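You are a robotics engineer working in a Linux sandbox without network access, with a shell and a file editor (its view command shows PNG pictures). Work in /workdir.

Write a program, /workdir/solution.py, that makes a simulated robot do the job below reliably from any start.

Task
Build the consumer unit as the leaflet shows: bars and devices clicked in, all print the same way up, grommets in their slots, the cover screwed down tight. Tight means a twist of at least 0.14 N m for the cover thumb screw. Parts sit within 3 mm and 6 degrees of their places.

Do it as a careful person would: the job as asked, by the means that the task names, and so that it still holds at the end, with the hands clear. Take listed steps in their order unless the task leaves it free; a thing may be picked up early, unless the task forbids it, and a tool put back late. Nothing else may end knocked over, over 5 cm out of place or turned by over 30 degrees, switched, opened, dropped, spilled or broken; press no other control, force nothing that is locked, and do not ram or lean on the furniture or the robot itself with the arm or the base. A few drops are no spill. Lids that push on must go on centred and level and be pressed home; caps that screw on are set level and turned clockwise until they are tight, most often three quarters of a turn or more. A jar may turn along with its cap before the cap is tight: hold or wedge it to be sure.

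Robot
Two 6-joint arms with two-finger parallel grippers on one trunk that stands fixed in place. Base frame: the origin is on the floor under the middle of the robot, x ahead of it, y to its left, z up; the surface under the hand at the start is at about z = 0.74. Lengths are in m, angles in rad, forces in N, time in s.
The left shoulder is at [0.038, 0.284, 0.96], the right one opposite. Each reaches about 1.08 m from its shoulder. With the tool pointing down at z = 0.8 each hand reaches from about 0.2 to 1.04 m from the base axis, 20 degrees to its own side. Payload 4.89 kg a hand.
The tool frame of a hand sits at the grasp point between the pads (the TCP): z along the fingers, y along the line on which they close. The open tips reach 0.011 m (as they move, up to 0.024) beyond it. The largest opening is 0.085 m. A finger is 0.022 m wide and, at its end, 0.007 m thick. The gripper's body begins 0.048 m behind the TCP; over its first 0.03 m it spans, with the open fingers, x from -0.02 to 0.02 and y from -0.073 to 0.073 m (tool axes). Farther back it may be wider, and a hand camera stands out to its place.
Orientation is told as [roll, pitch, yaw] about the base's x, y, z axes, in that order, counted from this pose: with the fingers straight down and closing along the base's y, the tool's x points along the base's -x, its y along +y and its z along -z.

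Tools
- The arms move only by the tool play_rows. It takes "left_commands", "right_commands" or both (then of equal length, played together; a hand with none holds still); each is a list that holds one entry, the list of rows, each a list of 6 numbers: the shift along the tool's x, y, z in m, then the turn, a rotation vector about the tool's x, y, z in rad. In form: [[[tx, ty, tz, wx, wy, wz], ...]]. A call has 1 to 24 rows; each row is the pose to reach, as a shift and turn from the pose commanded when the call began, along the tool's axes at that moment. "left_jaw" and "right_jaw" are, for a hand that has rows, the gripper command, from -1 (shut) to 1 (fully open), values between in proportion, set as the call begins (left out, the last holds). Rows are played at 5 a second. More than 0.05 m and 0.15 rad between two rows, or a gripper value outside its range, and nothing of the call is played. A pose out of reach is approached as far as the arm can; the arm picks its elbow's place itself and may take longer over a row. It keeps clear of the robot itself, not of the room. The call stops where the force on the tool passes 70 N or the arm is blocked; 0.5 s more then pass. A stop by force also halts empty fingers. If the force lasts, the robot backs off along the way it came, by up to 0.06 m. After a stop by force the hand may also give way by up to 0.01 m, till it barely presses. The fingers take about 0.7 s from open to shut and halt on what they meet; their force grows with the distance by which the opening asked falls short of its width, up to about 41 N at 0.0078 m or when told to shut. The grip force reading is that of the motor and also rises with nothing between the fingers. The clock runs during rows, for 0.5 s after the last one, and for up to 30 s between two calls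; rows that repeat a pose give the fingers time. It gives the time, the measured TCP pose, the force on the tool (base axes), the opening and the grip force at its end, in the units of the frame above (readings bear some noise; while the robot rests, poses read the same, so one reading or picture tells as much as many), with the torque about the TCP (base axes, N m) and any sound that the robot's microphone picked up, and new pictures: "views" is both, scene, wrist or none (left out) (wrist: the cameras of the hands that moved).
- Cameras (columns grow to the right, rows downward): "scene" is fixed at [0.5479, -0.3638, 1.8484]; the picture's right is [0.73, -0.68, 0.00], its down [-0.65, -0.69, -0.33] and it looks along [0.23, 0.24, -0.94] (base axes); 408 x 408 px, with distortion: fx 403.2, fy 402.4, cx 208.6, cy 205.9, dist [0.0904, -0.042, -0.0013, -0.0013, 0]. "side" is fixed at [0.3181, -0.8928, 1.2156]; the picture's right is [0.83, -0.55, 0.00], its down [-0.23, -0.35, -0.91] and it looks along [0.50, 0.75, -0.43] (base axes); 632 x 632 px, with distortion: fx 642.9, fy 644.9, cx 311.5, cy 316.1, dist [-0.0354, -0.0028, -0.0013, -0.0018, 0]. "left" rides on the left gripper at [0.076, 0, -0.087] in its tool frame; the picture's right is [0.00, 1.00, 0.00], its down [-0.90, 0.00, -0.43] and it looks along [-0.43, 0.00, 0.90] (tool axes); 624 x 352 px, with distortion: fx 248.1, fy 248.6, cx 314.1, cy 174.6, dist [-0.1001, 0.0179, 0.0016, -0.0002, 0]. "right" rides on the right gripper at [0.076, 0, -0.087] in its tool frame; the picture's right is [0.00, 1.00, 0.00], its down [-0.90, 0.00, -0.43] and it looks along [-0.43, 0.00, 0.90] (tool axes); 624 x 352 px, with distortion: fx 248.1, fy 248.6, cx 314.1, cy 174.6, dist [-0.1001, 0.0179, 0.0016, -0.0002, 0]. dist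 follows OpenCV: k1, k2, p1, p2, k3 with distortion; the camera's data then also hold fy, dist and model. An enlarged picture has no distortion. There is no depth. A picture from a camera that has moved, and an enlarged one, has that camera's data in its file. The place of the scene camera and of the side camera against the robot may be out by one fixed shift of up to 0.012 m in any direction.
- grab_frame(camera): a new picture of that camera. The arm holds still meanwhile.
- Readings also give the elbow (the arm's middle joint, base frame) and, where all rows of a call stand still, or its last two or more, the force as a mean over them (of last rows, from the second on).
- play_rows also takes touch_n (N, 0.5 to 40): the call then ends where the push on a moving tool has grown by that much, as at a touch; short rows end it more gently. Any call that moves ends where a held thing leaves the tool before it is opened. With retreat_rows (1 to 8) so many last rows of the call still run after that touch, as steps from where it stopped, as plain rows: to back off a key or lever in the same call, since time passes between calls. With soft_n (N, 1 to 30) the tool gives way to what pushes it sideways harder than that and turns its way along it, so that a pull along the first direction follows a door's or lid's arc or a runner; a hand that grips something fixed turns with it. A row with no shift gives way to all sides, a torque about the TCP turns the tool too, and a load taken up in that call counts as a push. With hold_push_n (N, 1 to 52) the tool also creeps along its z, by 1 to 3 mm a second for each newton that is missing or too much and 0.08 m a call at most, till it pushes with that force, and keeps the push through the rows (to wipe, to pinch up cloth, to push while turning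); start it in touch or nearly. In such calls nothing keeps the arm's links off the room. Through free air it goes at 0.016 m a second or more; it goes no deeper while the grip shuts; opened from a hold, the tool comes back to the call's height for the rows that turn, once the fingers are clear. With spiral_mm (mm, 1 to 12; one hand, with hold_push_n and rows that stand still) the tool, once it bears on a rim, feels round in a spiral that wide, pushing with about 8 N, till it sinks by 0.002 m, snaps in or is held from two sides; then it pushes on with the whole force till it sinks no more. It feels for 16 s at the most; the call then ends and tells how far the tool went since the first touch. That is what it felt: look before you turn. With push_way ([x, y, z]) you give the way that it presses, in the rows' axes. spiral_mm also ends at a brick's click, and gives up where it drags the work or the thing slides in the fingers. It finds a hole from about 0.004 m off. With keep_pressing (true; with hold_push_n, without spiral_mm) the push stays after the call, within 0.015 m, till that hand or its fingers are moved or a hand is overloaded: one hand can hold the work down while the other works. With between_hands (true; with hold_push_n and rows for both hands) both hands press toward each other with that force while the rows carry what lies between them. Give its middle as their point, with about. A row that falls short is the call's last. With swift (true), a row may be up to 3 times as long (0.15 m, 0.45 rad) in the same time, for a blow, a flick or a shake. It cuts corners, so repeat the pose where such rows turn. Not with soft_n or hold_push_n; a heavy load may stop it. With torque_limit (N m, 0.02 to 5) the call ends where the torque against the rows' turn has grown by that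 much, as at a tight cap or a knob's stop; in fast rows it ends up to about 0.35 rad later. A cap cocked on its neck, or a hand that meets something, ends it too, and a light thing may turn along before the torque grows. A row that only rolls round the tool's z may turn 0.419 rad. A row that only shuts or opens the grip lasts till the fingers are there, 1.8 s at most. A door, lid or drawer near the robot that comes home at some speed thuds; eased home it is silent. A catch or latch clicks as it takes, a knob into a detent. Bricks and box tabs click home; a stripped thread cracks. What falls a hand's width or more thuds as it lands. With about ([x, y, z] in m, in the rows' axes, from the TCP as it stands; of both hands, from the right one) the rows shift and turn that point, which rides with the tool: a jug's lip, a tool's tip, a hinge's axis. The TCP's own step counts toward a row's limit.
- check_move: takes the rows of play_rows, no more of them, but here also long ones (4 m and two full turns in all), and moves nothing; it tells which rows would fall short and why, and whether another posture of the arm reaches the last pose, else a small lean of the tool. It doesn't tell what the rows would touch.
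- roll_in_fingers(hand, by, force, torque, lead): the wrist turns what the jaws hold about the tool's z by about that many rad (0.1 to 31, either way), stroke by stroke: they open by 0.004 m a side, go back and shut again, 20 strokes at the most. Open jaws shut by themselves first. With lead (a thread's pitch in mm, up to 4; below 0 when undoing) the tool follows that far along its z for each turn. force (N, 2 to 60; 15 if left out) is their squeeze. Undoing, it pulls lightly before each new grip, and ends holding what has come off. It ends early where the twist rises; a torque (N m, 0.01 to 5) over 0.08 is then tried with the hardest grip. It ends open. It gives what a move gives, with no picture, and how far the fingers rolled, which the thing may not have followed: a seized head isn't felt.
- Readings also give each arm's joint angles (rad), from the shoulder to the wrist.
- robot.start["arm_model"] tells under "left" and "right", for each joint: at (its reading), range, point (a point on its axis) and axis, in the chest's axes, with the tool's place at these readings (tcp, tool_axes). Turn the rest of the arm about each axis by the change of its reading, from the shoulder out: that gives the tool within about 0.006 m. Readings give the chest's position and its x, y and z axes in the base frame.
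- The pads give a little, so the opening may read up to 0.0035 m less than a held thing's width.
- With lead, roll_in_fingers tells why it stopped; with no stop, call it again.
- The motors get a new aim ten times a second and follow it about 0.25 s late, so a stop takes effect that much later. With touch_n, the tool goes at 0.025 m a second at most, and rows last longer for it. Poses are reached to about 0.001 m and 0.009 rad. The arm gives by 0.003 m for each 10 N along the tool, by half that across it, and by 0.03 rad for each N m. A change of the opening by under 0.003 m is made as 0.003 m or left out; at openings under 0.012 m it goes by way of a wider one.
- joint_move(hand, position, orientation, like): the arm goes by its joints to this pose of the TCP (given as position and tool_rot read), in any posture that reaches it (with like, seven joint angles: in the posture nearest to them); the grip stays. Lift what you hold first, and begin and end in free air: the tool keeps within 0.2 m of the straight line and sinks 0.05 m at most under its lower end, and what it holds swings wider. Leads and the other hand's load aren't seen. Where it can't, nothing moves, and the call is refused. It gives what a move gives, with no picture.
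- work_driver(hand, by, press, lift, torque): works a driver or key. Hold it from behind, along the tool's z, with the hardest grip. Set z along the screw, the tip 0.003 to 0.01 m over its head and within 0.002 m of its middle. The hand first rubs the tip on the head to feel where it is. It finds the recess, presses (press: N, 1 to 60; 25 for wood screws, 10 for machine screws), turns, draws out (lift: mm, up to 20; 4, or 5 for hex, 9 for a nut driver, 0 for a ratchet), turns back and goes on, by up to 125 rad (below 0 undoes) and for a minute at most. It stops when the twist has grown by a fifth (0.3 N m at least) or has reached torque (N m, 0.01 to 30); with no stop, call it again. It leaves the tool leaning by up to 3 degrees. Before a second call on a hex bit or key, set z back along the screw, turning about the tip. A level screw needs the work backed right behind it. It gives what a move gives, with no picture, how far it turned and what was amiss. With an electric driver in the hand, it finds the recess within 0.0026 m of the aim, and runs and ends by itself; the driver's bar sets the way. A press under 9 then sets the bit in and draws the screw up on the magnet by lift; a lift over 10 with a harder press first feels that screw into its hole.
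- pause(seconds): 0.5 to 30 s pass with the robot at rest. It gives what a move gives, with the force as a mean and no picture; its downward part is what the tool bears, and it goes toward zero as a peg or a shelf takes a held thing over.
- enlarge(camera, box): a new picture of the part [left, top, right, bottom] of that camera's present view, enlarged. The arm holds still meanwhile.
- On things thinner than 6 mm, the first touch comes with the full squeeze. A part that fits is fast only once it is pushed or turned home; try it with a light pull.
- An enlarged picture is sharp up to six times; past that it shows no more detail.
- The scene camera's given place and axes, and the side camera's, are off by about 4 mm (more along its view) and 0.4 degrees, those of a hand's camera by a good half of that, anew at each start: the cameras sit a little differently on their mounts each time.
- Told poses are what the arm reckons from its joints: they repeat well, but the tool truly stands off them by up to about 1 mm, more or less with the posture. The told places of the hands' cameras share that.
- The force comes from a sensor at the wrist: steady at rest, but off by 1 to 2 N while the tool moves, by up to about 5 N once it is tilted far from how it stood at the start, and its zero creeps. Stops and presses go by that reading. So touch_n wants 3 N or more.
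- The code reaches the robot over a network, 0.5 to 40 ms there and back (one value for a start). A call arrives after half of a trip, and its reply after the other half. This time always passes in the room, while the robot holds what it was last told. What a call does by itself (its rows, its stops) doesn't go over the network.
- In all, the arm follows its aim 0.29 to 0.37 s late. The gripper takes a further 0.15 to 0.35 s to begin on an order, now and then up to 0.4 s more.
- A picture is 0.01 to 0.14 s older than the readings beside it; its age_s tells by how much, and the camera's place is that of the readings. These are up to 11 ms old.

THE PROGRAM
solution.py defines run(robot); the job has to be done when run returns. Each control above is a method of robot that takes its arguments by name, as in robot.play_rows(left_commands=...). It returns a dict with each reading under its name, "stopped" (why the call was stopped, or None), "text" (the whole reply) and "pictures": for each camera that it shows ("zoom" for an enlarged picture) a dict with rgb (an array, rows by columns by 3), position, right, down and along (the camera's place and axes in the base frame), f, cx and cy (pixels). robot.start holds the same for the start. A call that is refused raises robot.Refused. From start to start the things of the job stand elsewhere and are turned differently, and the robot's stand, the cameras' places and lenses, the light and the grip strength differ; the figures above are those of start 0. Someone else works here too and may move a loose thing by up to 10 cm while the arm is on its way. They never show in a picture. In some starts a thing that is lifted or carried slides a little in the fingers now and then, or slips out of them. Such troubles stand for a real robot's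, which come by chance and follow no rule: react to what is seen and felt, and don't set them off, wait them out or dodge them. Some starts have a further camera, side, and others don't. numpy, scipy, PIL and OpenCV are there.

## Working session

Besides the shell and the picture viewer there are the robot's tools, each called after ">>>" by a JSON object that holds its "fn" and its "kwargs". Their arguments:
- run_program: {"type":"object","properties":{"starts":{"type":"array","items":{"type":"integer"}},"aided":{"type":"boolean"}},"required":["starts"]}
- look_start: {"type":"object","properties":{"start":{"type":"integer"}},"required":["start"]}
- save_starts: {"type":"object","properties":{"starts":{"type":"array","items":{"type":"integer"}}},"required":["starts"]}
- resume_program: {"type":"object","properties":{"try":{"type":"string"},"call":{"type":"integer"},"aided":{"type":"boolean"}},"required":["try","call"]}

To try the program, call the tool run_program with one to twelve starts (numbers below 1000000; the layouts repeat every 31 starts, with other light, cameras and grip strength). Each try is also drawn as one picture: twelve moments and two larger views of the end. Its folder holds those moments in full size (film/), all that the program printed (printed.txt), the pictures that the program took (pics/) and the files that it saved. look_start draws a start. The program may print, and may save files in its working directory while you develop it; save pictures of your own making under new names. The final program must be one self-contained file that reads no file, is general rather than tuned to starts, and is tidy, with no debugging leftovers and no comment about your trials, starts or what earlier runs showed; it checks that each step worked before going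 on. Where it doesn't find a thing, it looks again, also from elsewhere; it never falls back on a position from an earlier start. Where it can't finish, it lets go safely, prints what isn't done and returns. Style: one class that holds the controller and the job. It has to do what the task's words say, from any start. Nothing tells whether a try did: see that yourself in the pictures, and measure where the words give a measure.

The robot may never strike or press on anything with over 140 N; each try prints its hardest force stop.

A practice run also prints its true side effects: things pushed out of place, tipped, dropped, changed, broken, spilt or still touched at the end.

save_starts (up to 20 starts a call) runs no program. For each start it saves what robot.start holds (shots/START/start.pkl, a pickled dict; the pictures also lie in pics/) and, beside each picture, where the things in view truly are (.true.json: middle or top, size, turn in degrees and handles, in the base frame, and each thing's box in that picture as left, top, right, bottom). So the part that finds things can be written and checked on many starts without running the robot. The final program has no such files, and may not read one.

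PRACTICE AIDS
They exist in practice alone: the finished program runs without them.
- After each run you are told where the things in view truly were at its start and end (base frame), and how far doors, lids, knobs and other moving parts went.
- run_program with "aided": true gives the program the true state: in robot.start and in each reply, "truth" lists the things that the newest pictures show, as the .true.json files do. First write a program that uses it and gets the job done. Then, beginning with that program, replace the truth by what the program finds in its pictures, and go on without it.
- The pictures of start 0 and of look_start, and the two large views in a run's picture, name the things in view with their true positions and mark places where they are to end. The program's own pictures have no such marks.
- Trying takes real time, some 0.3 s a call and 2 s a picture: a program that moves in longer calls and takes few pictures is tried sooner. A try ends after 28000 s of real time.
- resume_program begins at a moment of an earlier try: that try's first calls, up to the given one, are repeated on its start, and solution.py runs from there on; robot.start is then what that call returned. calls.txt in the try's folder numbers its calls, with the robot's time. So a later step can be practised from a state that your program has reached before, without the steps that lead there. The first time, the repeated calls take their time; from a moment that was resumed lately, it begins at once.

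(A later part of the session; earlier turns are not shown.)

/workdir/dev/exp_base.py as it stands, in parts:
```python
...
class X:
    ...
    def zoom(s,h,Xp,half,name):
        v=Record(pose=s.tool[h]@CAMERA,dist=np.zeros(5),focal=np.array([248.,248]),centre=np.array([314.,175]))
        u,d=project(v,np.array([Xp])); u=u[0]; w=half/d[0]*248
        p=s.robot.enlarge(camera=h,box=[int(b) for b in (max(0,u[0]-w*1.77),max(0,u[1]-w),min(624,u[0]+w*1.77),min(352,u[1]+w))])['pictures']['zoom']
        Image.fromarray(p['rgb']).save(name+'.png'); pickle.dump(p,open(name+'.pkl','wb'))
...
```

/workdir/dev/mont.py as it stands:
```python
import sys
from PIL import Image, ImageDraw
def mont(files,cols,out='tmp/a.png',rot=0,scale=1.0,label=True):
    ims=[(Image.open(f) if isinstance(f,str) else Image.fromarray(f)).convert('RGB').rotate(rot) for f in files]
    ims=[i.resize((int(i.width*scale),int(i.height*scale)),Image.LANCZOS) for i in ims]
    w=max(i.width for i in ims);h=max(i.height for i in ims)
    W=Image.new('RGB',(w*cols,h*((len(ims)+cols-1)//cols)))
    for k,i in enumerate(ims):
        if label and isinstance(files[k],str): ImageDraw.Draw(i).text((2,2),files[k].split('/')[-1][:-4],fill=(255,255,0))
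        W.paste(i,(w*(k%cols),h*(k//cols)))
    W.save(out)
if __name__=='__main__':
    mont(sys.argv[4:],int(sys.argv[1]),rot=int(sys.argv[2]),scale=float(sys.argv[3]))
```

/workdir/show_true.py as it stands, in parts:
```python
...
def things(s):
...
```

View /workdir/tmp/a.png

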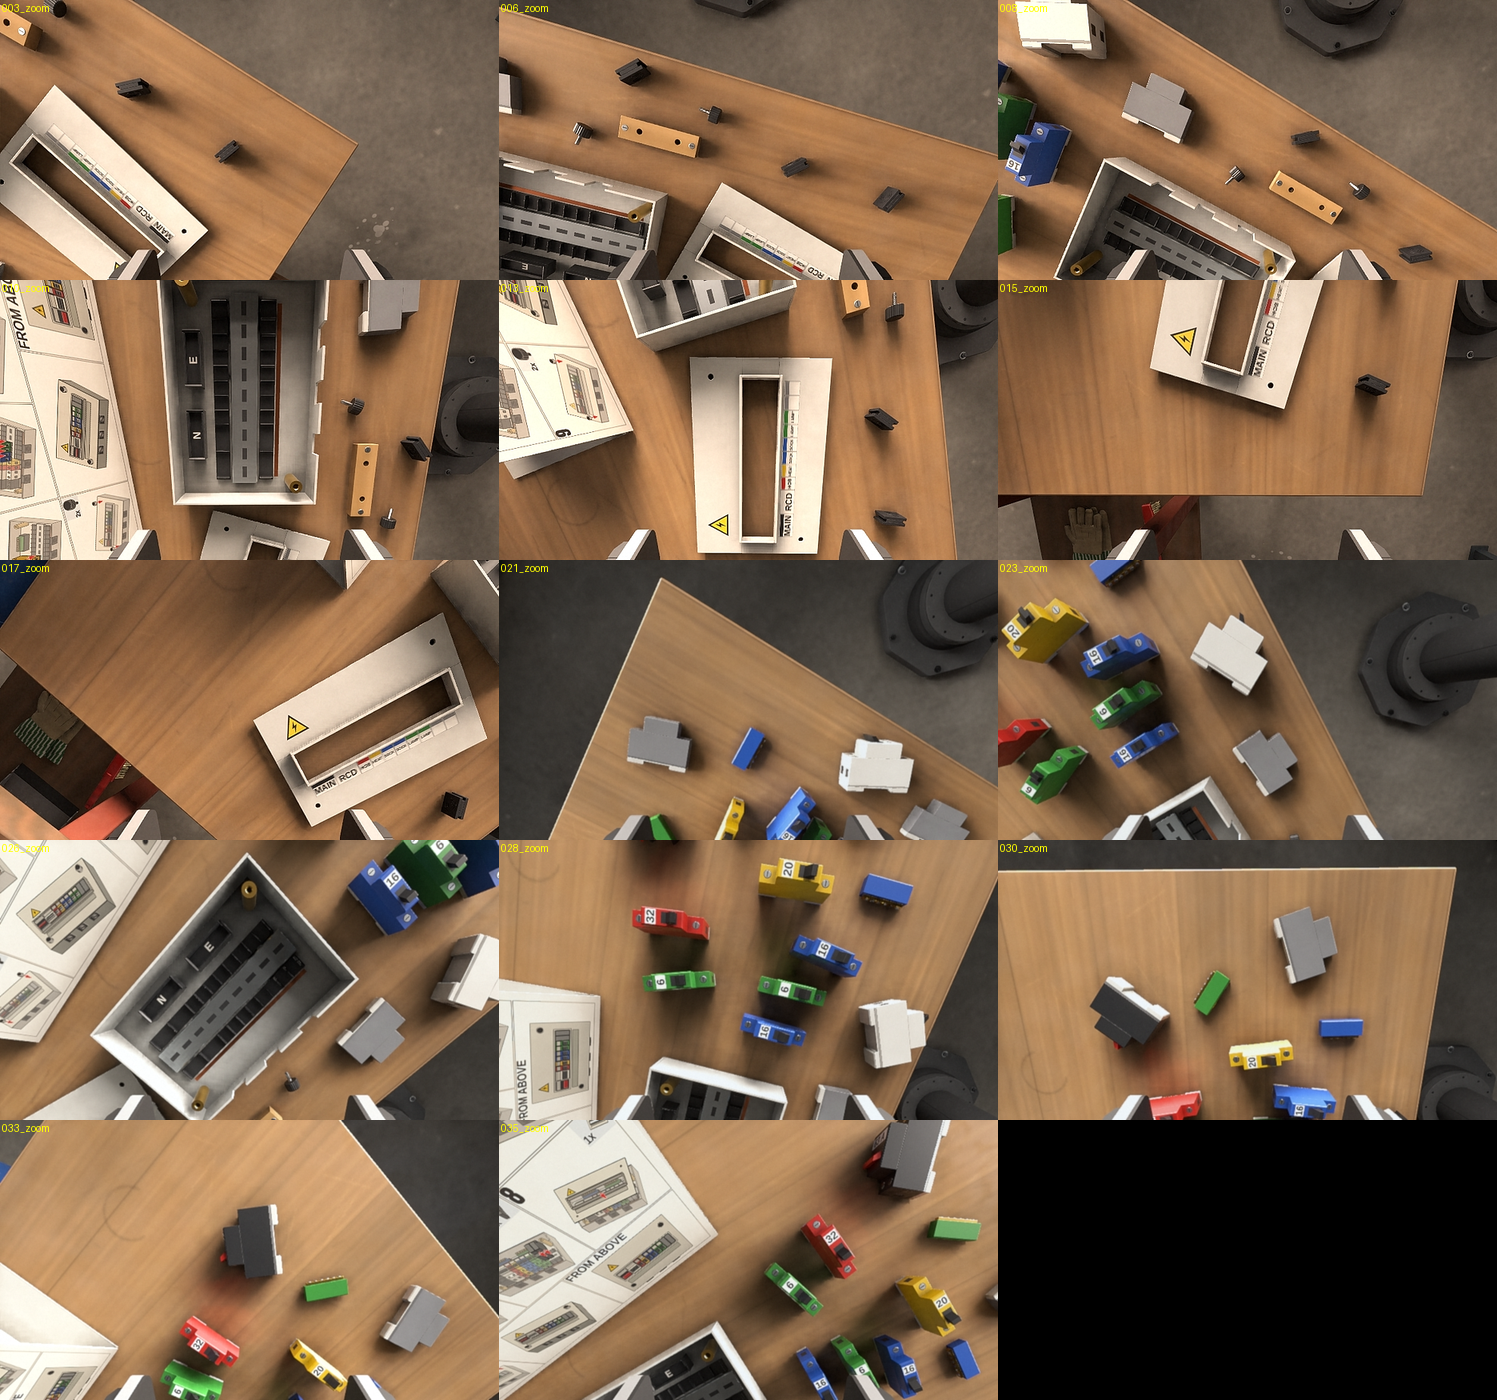

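```bash
cd /workdir && cat dev/dims.py dev/dims2.py dev/dims3.py show_true.py; python3 -c "
from show_true import things
for t in things(0): print(t)
" | head -30
```

```text
import sys; sys.path.insert(0,'dev')
from vis import *
def dimfit(builders,params,poses,views,free,mounts,reaches=(4,3,2,1.5,1,0.7,0.5,0.4),sig=3.0):
    """builders: name->f(params)->shape; poses name->pose; views: list of (view,[names])"""
    names=list(poses); hands=list(mounts); P=dict(params); ms={h:step_of(mounts[h]) for h in hands}
    for reach in reaches:
        models={n:builders[n](P) for n in names}
        D={}
        for n in names:
            e0=models[n].edges
            for k in free:
                Q=dict(P); Q[k]+=0.01; e1=builders[n](Q).edges
                from scipy.spatial import cKDTree
                j=cKDTree(np.c_[e1[:,:3],1e-3*e1[:,6:12]]).query(np.c_[e0[:,:3],1e-3*e0[:,6:12]])[1]
                d=(e1[j,:3]-e0[:,:3])/0.01; d-=e0[:,3:6]*(d*e0[:,3:6]).sum(1,keepdims=True); d[np.linalg.norm(d,axis=1)>4e-3]=0
                D[n,k]=d
        N=len(free)+3*len(names)+6*len(hands); A=[];B=[]
        for v,ns in views:
            v.pose=v.told@pose_of(ms[v.hand])
            for n in ns:
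                m=models[n]; m.edges=np.c_[m.edges[:,:14],np.arange(len(m.edges))]
                e=visible_edges(v,m,poses[n],[(models[o],poses[o]) for o in names if o!=n])
                if len(e)<6: continue
                pts,sl,off=edge_equations(v,poses[n],e,reach*MM); idx=e[:,14].astype(int)
                a=np.zeros((len(e),N))
                for i,k in enumerate(free): a[:,i]=(sl*(D[n,k][idx]@poses[n][:3,:3].T)).sum(1)
                o=len(free)+3*names.index(n); a[:,o:o+3]=twist_columns(pose(poses[n][:3,3]),pts,sl)[:,[0,1,5]]
                o=len(free)+3*len(names)+6*hands.index(v.hand); a[:,o:o+6]=-twist_columns(v.pose,pts,sl)
                A.append(a);B.append(off)
        pr=np.r_[np.full(len(free),1/sig),np.tile([100,100,10],len(names)),np.tile([300,300,300,200,200,200],len(hands))]
        A.append(np.diag(pr)); B.append(np.r_[np.zeros(len(free)+3*len(names)),-np.concatenate([ms[h] for h in hands])*pr[-6*len(hands):]])
        A=np.vstack(A);B=np.concatenate(B); x=np.linalg.lstsq(A,B,rcond=None)[0]
        for i,k in enumerate(free): P[k]+=x[i]
        for i,n in enumerate(names):
            s=x[len(free)+3*i:][:3]; poses[n]=pose(poses[n][:3,3]+[s[0],s[1],0],turn('z',np.degrees(s[2]))@poses[n][:3,:3])
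        for i,h in enumerate(hands): ms[h]=ms[h]+x[len(free)+3*len(names)+6*i:][:6]
    sd=np.sqrt(np.diag(np.linalg.inv(A.T@A)))
    print(' '.join(f'{k}={P[k]:.2f}({sd[i]:.2f})' for i,k in enumerate(free)))
    for n in names: print(n,poses[n][:3,3],np.degrees(np.arctan2(poses[n][1,0],poses[n][0,0])).round(2))
    for h in hands: print(h,ms[h]*1000); mounts[h]=pose_of(ms[h])
    for v,ns in views: v.pose=v.told@mounts[v.hand]
    return P,{n:builders[n](P) for n in names}
def case(P):
    g=Record(**P); W=135;H=90;t=g.wall
    body=[box((-W,W),(-H,H),(0,g.floor),'white'),box((-W,W),(H-t,H),(0,g.top),'white'),box((-W,W),(-H,t-H),(0,g.slotz),'white')]
    body+=[box((s*W,s*(W-t)),(-H,H),(0,g.top),'white') for s in(-1,1)]
    xs=[-W,-60-g.slot,-60+g.slot,-g.slot,g.slot,60-g.slot,60+g.slot,W]
    body+=[box(xs[i:i+2],(-H,t-H),(g.slotz,g.top),'white') for i in range(0,8,2)]
    body+=[box((-g.railx,g.railx),(g.ry-g.raily,g.ry+g.raily),(g.floor,g.railz),'grey')]
    body+=[drum(s*g.px,s*g.py,[(g.floor,g.pr),(g.pz,g.pr)],'brass') for s in(-1,1)]
    det=[drum(s*g.px,s*g.py,[(g.pz,g.hr),(g.pz+.2,g.hr)],'dark') for s in(-1,1)]
    for x in (g.n,g.e):
        body+=[box((x-g.hx,x+g.hx),(g.hy-g.hw,g.hy+g.hw),(g.floor,g.hz),'dark')]
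    det+=[box((x-7.5,x+7.5),(g.ry-3,g.ry+3),(g.railz,g.railz+.2),'dark') for x in range(-100,101,25)]
    det+=[box((-g.sx,g.sx),(g.ry+s*g.s0,g.ry+s*g.s1),(g.floor,g.sz),'dark') for s in(-1,1)]
    det+=[box((-g.cx,g.cx),(g.c0,g.c1),(g.floor,g.cz),'brass')]
    return shape(body,det,4)
def cover(P):
    g=Record(**P)
    body=[box((-135,135),(-90,90),(g.v0,g.v1),'white')]
    body+=[box((-g.wx-g.wt,g.wx+g.wt),(g.wc+s*g.wy,g.wc+s*(g.wy+g.wt)),(g.v1,g.v2),'white') for s in(-1,1)]
    body+=[box((s*g.wx,s*(g.wx+g.wt)),(g.wc-g.wy,g.wc+g.wy),(g.v1,g.v2),'white') for s in(-1,1)]
    det=[drum(s*g.qx,s*g.qy,[(g.v1,g.qr),(g.v1+.2,g.qr)],'dark') for s in(-1,1)]
    return shape(body,det,4)
def block(P):
    g=Record(**P)
    return shape([box((-g.bx,g.bx),(-g.by,g.by),(0,g.bz),'wood')],[drum(s*x,0,[(g.bz,r),(g.bz+.2,r)],'dark') for s in(-1,1) for x,r in((g.bh,g.br),(g.bs,g.bsr))])
P=dict(wall=3,floor=3,top=54,slotz=30,slot=12,railx=115,raily=17,railz=12,ry=0,px=112,py=68,pr=7.5,pz=54,hr=3,n=-45,e=45,hx=31,hy=60,hw=10,hz=26,sx=113,s0=20,s1=40,sz=6,cx=108,c0=-47,c1=-42,cz=4,
  v0=6,v1=9,v2=23,wx=109,wy=23.5,wt=3,wc=0,qx=112,qy=68,qr=3,bx=47,by=13,bz=20,bh=23,br=3.5,bs=41,bsr=3.7)
L=lambda n:pickle.load(open(f'runs/005_start0/{n}.pkl','rb'))
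views=[(mkview(L(f'case{i}')),['case']) for i in range(6)]+[(mkview(L(f'cover{i}')),['cover']) for i in range(4)]+[(mkview(L(f'block{i}')),['block']) for i in range(3)]
views+=[(mkview(loadpic(f)),['case'] if k<10 else ['cover']) for k,f in enumerate(sorted(glob.glob('runs/004_start0/pics/*_zoom.png')))]
poses=dict(case=pose([0.846,-0.007,0.74],turn('z',-90)),cover=pose([0.841,0.303,0.74],turn('z',-106)),block=pose([0.68,0.084,0.74],turn('z',-90)))
B=dict(case=case,cover=cover,block=block)
if __name__=='__main__':
    M={n:B[n](P) for n in B}
    mont([overlay(v,[(M[n],poses[n]) for n in ns],scale=1) for v,ns in [views[i] for i in (2,4,5,6,7,10,11,13,20)]],3,rot=180)
from dims import *
P.update(n=-50,e=40,py=65,qy=65,bx=50,by=14,bh=25,bs=44,hz=27)
poses['block']=pose([0.6795,0.105,0.74],turn('z',-90))
mounts={'left':np.eye(4)}
P,M=dimfit(B,P,poses,views,['n','e','bx','by','bz','px','py'],mounts,reaches=(4,4,3,3,2,2,1.5,1))
P,M=dimfit(B,P,poses,views,list(P),mounts,reaches=(2,1.5,1,1,0.7,0.5,0.4))
mont([overlay(v,[(M[n],poses[n]) for n in ns],scale=1) for v,ns in [views[i] for i in (2,4,1,7,10,11)]],3,rot=180)
pickle.dump((P,poses,mounts),open('tmp/dims.pkl','wb'))
from dims import *
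def device(hw,toggle=True):
    def f(P):
        g=Record(**P); h=hw-g.gap
        body=[tapered(0,0,[(g.z1,h-g.tp,g.L),(g.z2,h,g.L),(g.z3,h,g.L)],'white'),tapered(0,0,[(g.z3,h,g.N),(g.z4-g.ch,h,g.N),(g.z4,h-g.ch2,g.N-g.ch)],'white')]
        body+=[tapered(0,s*(g.L+g.f0)/2,[(0,h-g.ft-g.fc,(g.L-g.f0)/2-g.fc),(g.fc,h-g.ft,(g.L-g.f0)/2),(g.z1,h-g.ft,(g.L-g.f0)/2)],'grey') for s in(-1,1)]
        if toggle: body+=[solid([(s*(h-g.tw),y,z) for s in(-1,1) for y,z in((g.t0,g.z4),(g.t1,g.z4),(g.t2,g.tz),(g.t3,g.tz))],'dark')]
        det=[box((g.lw-h,h-g.lw),(g.l0,g.l1),(g.z4,g.z4+.2),'grey'),box((g.tw-h,h-g.tw),(g.w0,g.w1),(g.z4,g.z4+.2),'dark')] if toggle else []
        return shape(body,det,2.5)
    return f
def bar(P):
    g=Record(**P)
    return shape([tapered(0,0,[(0,g.ax-g.ac,g.ay-g.ac),(g.ac,g.ax,g.ay),(g.az,g.ax,g.ay)],'blue'),box((-g.ex,g.ex),(-g.ey,g.ey),(g.az,g.ez),'brass')],[],2)
def grom(P):
    g=Record(**P)
    return shape([box((-g.gx,g.gx),(s*g.g0,s*g.g1),(0,g.gz),'dark') for s in(-1,1)]+[box((-g.kx,g.kx),(-g.g0,g.g0),(4,g.kz),'grey')],[],1.5)
def screw(P):
    g=Record(**P)
    return shape([drum(0,0,[(0,g.R-.8),(.8,g.R),(g.H-.8,g.R),(g.H,g.R-.8)],'dark'),drum(0,0,[(-g.S,g.r),(0,g.r)],'grey',12)],[],1.5)
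P=dict(gap=.2,z1=6.5,z2=9,z3=46,z4=66,tp=1,L=40,N=22.5,ch=1.5,ch2=1.2,f0=18,ft=1,fc=1.2,tw=3,t0=-10.5,t1=-4.5,t2=-16.5,t3=-11.5,tz=73.5,lw=1.5,l0=6,l1=17,w0=-16,w1=0,
   ax=28,ay=7,az=21,ac=1.2,ex=25,ey=4,ez=24,gx=16,g0=2.1,g1=6,gz=28,kx=11.7,kz=28,R=10,H=12,S=14,r=2)
B=dict(rcd=device(18),iso=device(18),yel=device(9),blank=device(9,False),bar=bar,grom=grom,s1=screw,s2=screw)
def lying(c,yaw,h,mid,flip=1):
    R=turn('z',yaw)@turn('y',90*flip); return pose(np.array([c[0],c[1],0.74+h])-R@[0,0,mid],R)
_,_,m0=pickle.load(open('tmp/dims.pkl','rb'))
poses=dict(rcd=lying([0.64,-0.264],208,0.0178,0.037),iso=lying([1.0,-0.438],-128+180,0.0178,0.037),yel=pose([0.822,-0.392,0.74],turn('z',-84)),blank=lying([0.763,-0.53],198,0.0088,0.033),
  bar=pose([0.711,-0.4335,0.747],turn('z',1)@turn('x',-90)),grom=pose([0.68,0.428,0.74],turn('z',-22)))
poses['rcd']=poses['rcd']@pose((0,0,0),turn('z',180))
views=[(mkview(L(f'{n}{i}'),'right'),[n]) for n,k in dict(rcd=5,blank=5,bar=5,yel=5,iso=2).items() for i in range(k)]+[(mkview(L(f'grom{i}'),'left',85,m0['left']),['grom']) for i in range(5)]
def tri(obs):
    from scipy.optimize import least_squares
    return least_squares(lambda X:np.concatenate([project(v,X[None])[0][0]-u for v,u in obs]),[0.68,0.1,0.75]).x
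vs={n:mkview(L(n),'left',85,m0['left']) for n in 'screw0 screw1 screw2 screwb0 screwb1 screwb2'.split()}
def px(x,y,col,row): return np.array([623-(x-561*col)/0.9,349-(y-315*row)/0.9])
tip=tri([(vs['screwb0'],px(1479,1153,2,3)),(vs['screwb1'],px(361,1458,0,4)),(vs['screwb2'],px(905,1360,1,4))])
base=tri([(vs['screwb0'],px(1382,1143,2,3)),(vs['screwb1'],px(260,1451,0,4))]); print(tip,base)
def sp(base,tip):
    z=unit((base-tip)*[1,1,0]); return pose([base[0],base[1],0.7498],np.stack([np.cross(UP,z),UP,z],1))
poses['s2']=sp(base,tip); views+=[(vs['screwb%d'%i],['s2']) for i in range(3)]
mounts={'left':m0['left'],'right':np.eye(4)}
P,M=dimfit(B,P,poses,views,[],mounts,reaches=(3,3,2,2,1.5,1))
P,M=dimfit(B,P,poses,views,list(P),mounts,reaches=(1.5,1,0.7,0.5,0.4),sig=1)
mont([overlay(v,[(M[n],poses[n]) for n in ns],scale=1) for v,ns in [views[i] for i in (0,1,6,13,17,18,21,25,28)]],3,rot=180)
import json,sys,glob
def things(s):
    out={}
    for f in sorted(glob.glob(f'shots/{s}/pics/*.true.json')):
        t=json.load(open(f))
        for k in t:
            if k not in('time_s','things'): print('extra',k,t[k])
        for e in t['things']:
            out[(e['name'],tuple(e.get('centre',e.get('top',[]))))]=e
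    return sorted(out.values(),key=lambda e:e['name'])
if __name__=='__main__':
  for s in sys.argv[1:]:
    print('--',s)
    for e in things(s):
        print(e['name'],e['centre'],e['size'],e['yaw'],e['tilt'],{k:v for k,v in e.items() if k not in('name','centre','size','yaw','tilt','box','foot_top_z')} or '')
{'name': 'blue neutral bar', 'centre': [0.711, -0.421, 0.747], 'size': [0.056, 0.014, 0.025], 'yaw': -179.0, 'tilt': 90, 'foot_top_z': [0.74, 0.754], 'box': [343, 434, 391, 468]}
{'name': 'blue plug-on breaker', 'centre': [0.8, -0.225, 0.777], 'size': [0.018, 0.08, 0.074], 'yaw': -90.0, 'tilt': 0, 'foot_top_z': [0.74, 0.814], 'box': [306, 320, 358, 375]}
{'name': 'blue plug-on breaker', 'centre': [0.763, -0.326, 0.777], 'size': [0.018, 0.08, 0.074], 'yaw': -97.0, 'tilt': 0, 'foot_top_z': [0.74, 0.814], 'box': [324, 355, 384, 414]}
{'name': 'cable entry grommet', 'centre': [0.68, 0.428, 0.754], 'size': [0.032, 0.012, 0.028], 'yaw': -22.0, 'tilt': 0, 'foot_top_z': [0.74, 0.768], 'box': [101, 241, 118, 256]}
{'name': 'cable entry grommet', 'centre': [0.671, 0.288, 0.754], 'size': [0.032, 0.012, 0.028], 'yaw': 132.0, 'tilt': 0, 'foot_top_z': [0.74, 0.768], 'box': [118, 261, 137, 278]}
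{'name': 'cable entry grommet', 'centre': [0.612, 0.06, 0.754], 'size': [0.032, 0.012, 0.028], 'yaw': -50.0, 'tilt': 0, 'foot_top_z': [0.74, 0.768], 'box': [129, 308, 151, 329]}
{'name': 'consumer unit case', 'centre': [0.846, -0.007, 0.767], 'size': [0.27, 0.18, 0.054], 'yaw': -90.0, 'tilt': 0, 'foot_top_z': [0.74, 0.794], 'box': [200, 249, 370, 351]}
{'name': 'consumer unit cover', 'centre': [0.841, 0.303, 0.751], 'size': [0.27, 0.18, 0.023], 'yaw': -106.0, 'tilt': 0, 'foot_top_z': [0.74, 0.763], 'box': [154, 230, 250, 284]}
{'name': 'green plug-on breaker', 'centre': [0.927, -0.253, 0.777], 'size': [0.018, 0.08, 0.074], 'yaw': -71.0, 'tilt': 0, 'foot_top_z': [0.74, 0.814], 'box': [392, 306, 429, 362]}
{'name': 'green plug-on breaker', 'centre': [0.791, -0.277, 0.777], 'size': [0.018, 0.08, 0.074], 'yaw': -88.0, 'tilt': 0, 'foot_top_z': [0.74, 0.814], 'box': [322, 335, 375, 389]}
{'name': 'grey way blank', 'centre': [0.672, -0.123, 0.749], 'size': [0.018, 0.08, 0.066], 'yaw': 4.0, 'tilt': 90, 'foot_top_z': [0.74, 0.758], 'box': [195, 336, 256, 374]}
{'name': 'grey way blank', 'centre': [0.763, -0.53, 0.749], 'size': [0.018, 0.08, 0.066], 'yaw': 18.0, 'tilt': 90, 'foot_top_z': [0.74, 0.758], 'box': [428, 450, 514, 514]}
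{'name': 'main isolator', 'centre': [1.0, -0.438, 0.758], 'size': [0.036, 0.08, 0.074], 'yaw': -128.0, 'tilt': 90, 'foot_top_z': [0.74, 0.776], 'box': [507, 356, 579, 404]}
{'name': 'red plug-on breaker', 'centre': [0.949, -0.314, 0.777], 'size': [0.018, 0.08, 0.074], 'yaw': -81.0, 'tilt': 0, 'foot_top_z': [0.74, 0.814], 'box': [428, 318, 472, 370]}
{'name': 'residual current device', 'centre': [0.64, -0.264, 0.758], 'size': [0.036, 0.08, 0.074], 'yaw': 28.0, 'tilt': 90, 'foot_top_z': [0.74, 0.776], 'box': [219, 369, 290, 427]}
{'name': 'yellow plug-on breaker', 'centre': [0.822, -0.392, 0.777], 'size': [0.018, 0.08, 0.074], 'yaw': -84.0, 'tilt': 0, 'foot_top_z': [0.74, 0.814], 'box': [394, 363, 448, 428]}
```

```bash
cd /workdir && python3 - <<'E'
import sys,glob; sys.path.insert(0,'dev')
from mont import mont
fs=[]
for s in [1,2,3,4,5,6,7,8,9,13,14]:
    f=sorted(glob.glob(f'runs/009_start{s}/pics/*zoom.png')); fs+=[f[1],f[4],f[10],f[11]]
mont(fs[:24],4,scale=0.72); mont(fs[24:],4,out='tmp/b.png',scale=0.72)
E
```

```text
(no output)
```

View /workdir/tmp/a.png

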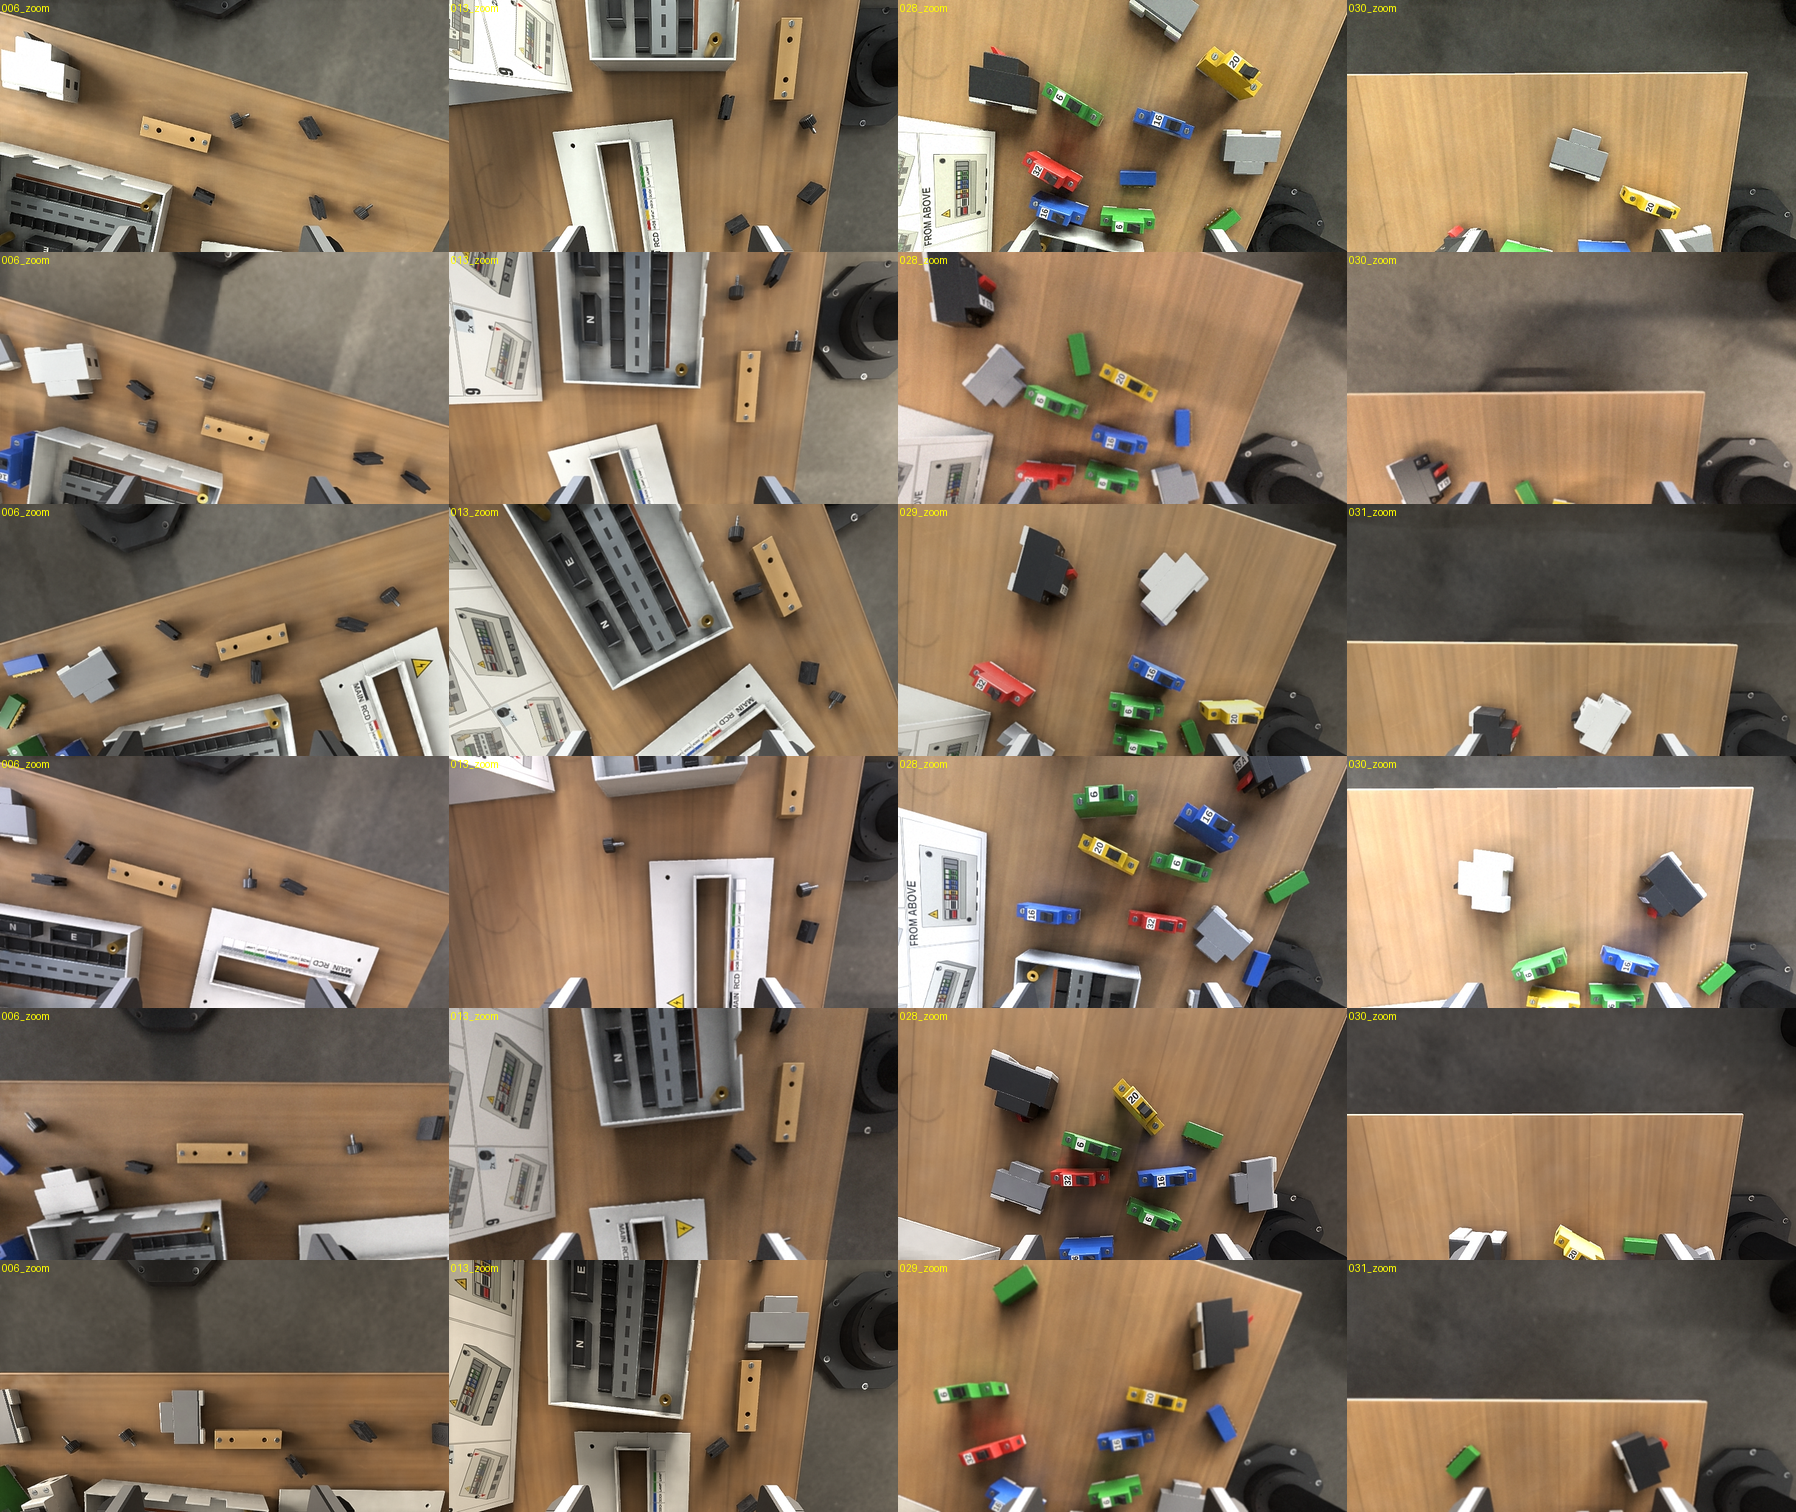

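View /workdir/tmp/b.png

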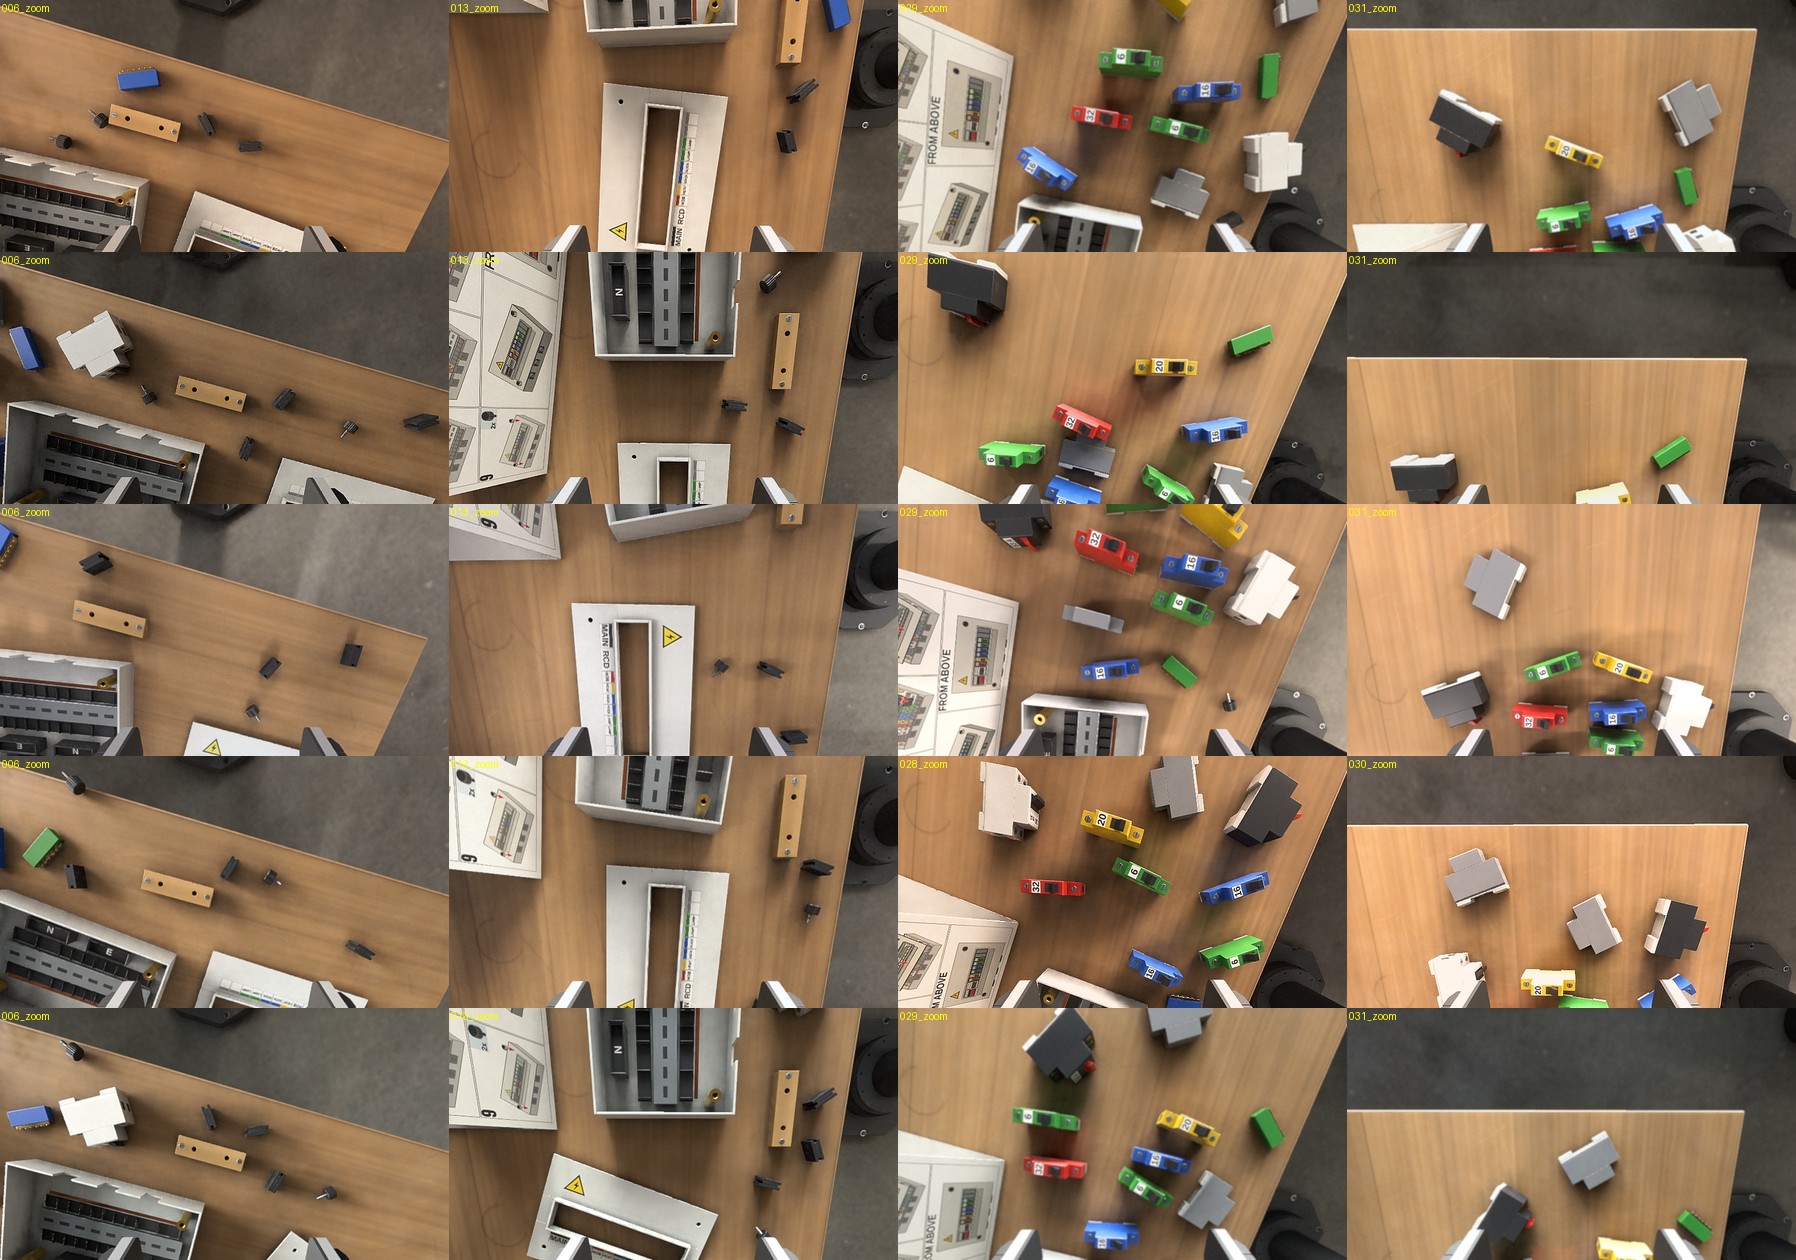

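```bash
cd /workdir && cat dev/rect.py; ls runs/002_start0 runs/003_start0 runs/009_start0/film; python3 dev/mont.py 3 0 1.0 runs/009_start0/pics/000_side.png runs/009_start0/pics/000_left.png runs/009_start0/pics/010_zoom.png runs/009_start0/pics/028_zoom.png runs/009_start0/pics/013_zoom.png  runs/009_start0/pics/035_zoom.png
```

```text
import sys; sys.path.insert(0,'dev')
from lib0 import *
exec(open('dev/kin0.py').read())
def rect(p,O,ax,ay,xr,yr,res=0.2,grid=10,gamma=1.0):
    xs=np.arange(xr[0],xr[1],res); ys=np.arange(yr[1],yr[0],-res)
    X,Y=np.meshgrid(xs,ys)
    P=np.array(O)+X.reshape(-1,1)*1e-3*np.array(ax)+Y.reshape(-1,1)*1e-3*np.array(ay)
    u=proj(p,P).astype(np.float32).reshape(*X.shape,2)
    im=cv2.remap(p['rgb'],u[...,0],u[...,1],cv2.INTER_CUBIC)
    im=(255*(im/255.)**gamma).astype(np.uint8)
    o=im.copy()
    for x in range(int(np.ceil(xr[0]/grid))*grid,int(xr[1])+1,grid):
        c=int(round((x-xr[0])/res)); cv2.line(o,(c,0),(c,im.shape[0]),(0,255,255),1); cv2.putText(im,str(x),(c+2,10),0,0.35,(255,255,0)); cv2.putText(o,str(x),(c+2,10),0,0.35,(255,255,0))
    for y in range(int(np.ceil(yr[0]/grid))*grid,int(yr[1])+1,grid):
        c=int(round((yr[1]-y)/res)); cv2.line(o,(0,c),(im.shape[1],c),(0,255,255),1); cv2.putText(im,str(y),(0,c-2),0,0.35,(255,255,0)); cv2.putText(o,str(y),(0,c-2),0,0.35,(255,255,0))
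    return cv2.addWeighted(im,0.7,o,0.3,0)
def L(n,d='runs/005_start0'): return pickle.load(open(f'{d}/{n}.pkl','rb'))
runs/002_start0:
calls.txt
film
film.png
l0.png
pics
printed.txt
solution.py
z0.png
z1.png

runs/003_start0:
calls.txt
film
film.png
l0.png
l1.png
l2.png
pics
printed.txt
solution.py
z00.png
z01.png
z02.png
z03.png
z04.png
z05.png
z06.png
z07.png
z08.png
z09.png
z10.png
z11.png
z12.png
z13.png
z14.png
z15.png

runs/009_start0/film:
00_0s.png
01_6s.png
02_6s.png
03_13s.png
04_21s.png
05_21s.png
06_29s.png
07_29s.png
08_35s.png
09_42s.png
10_42s.png
11_42s.png
```

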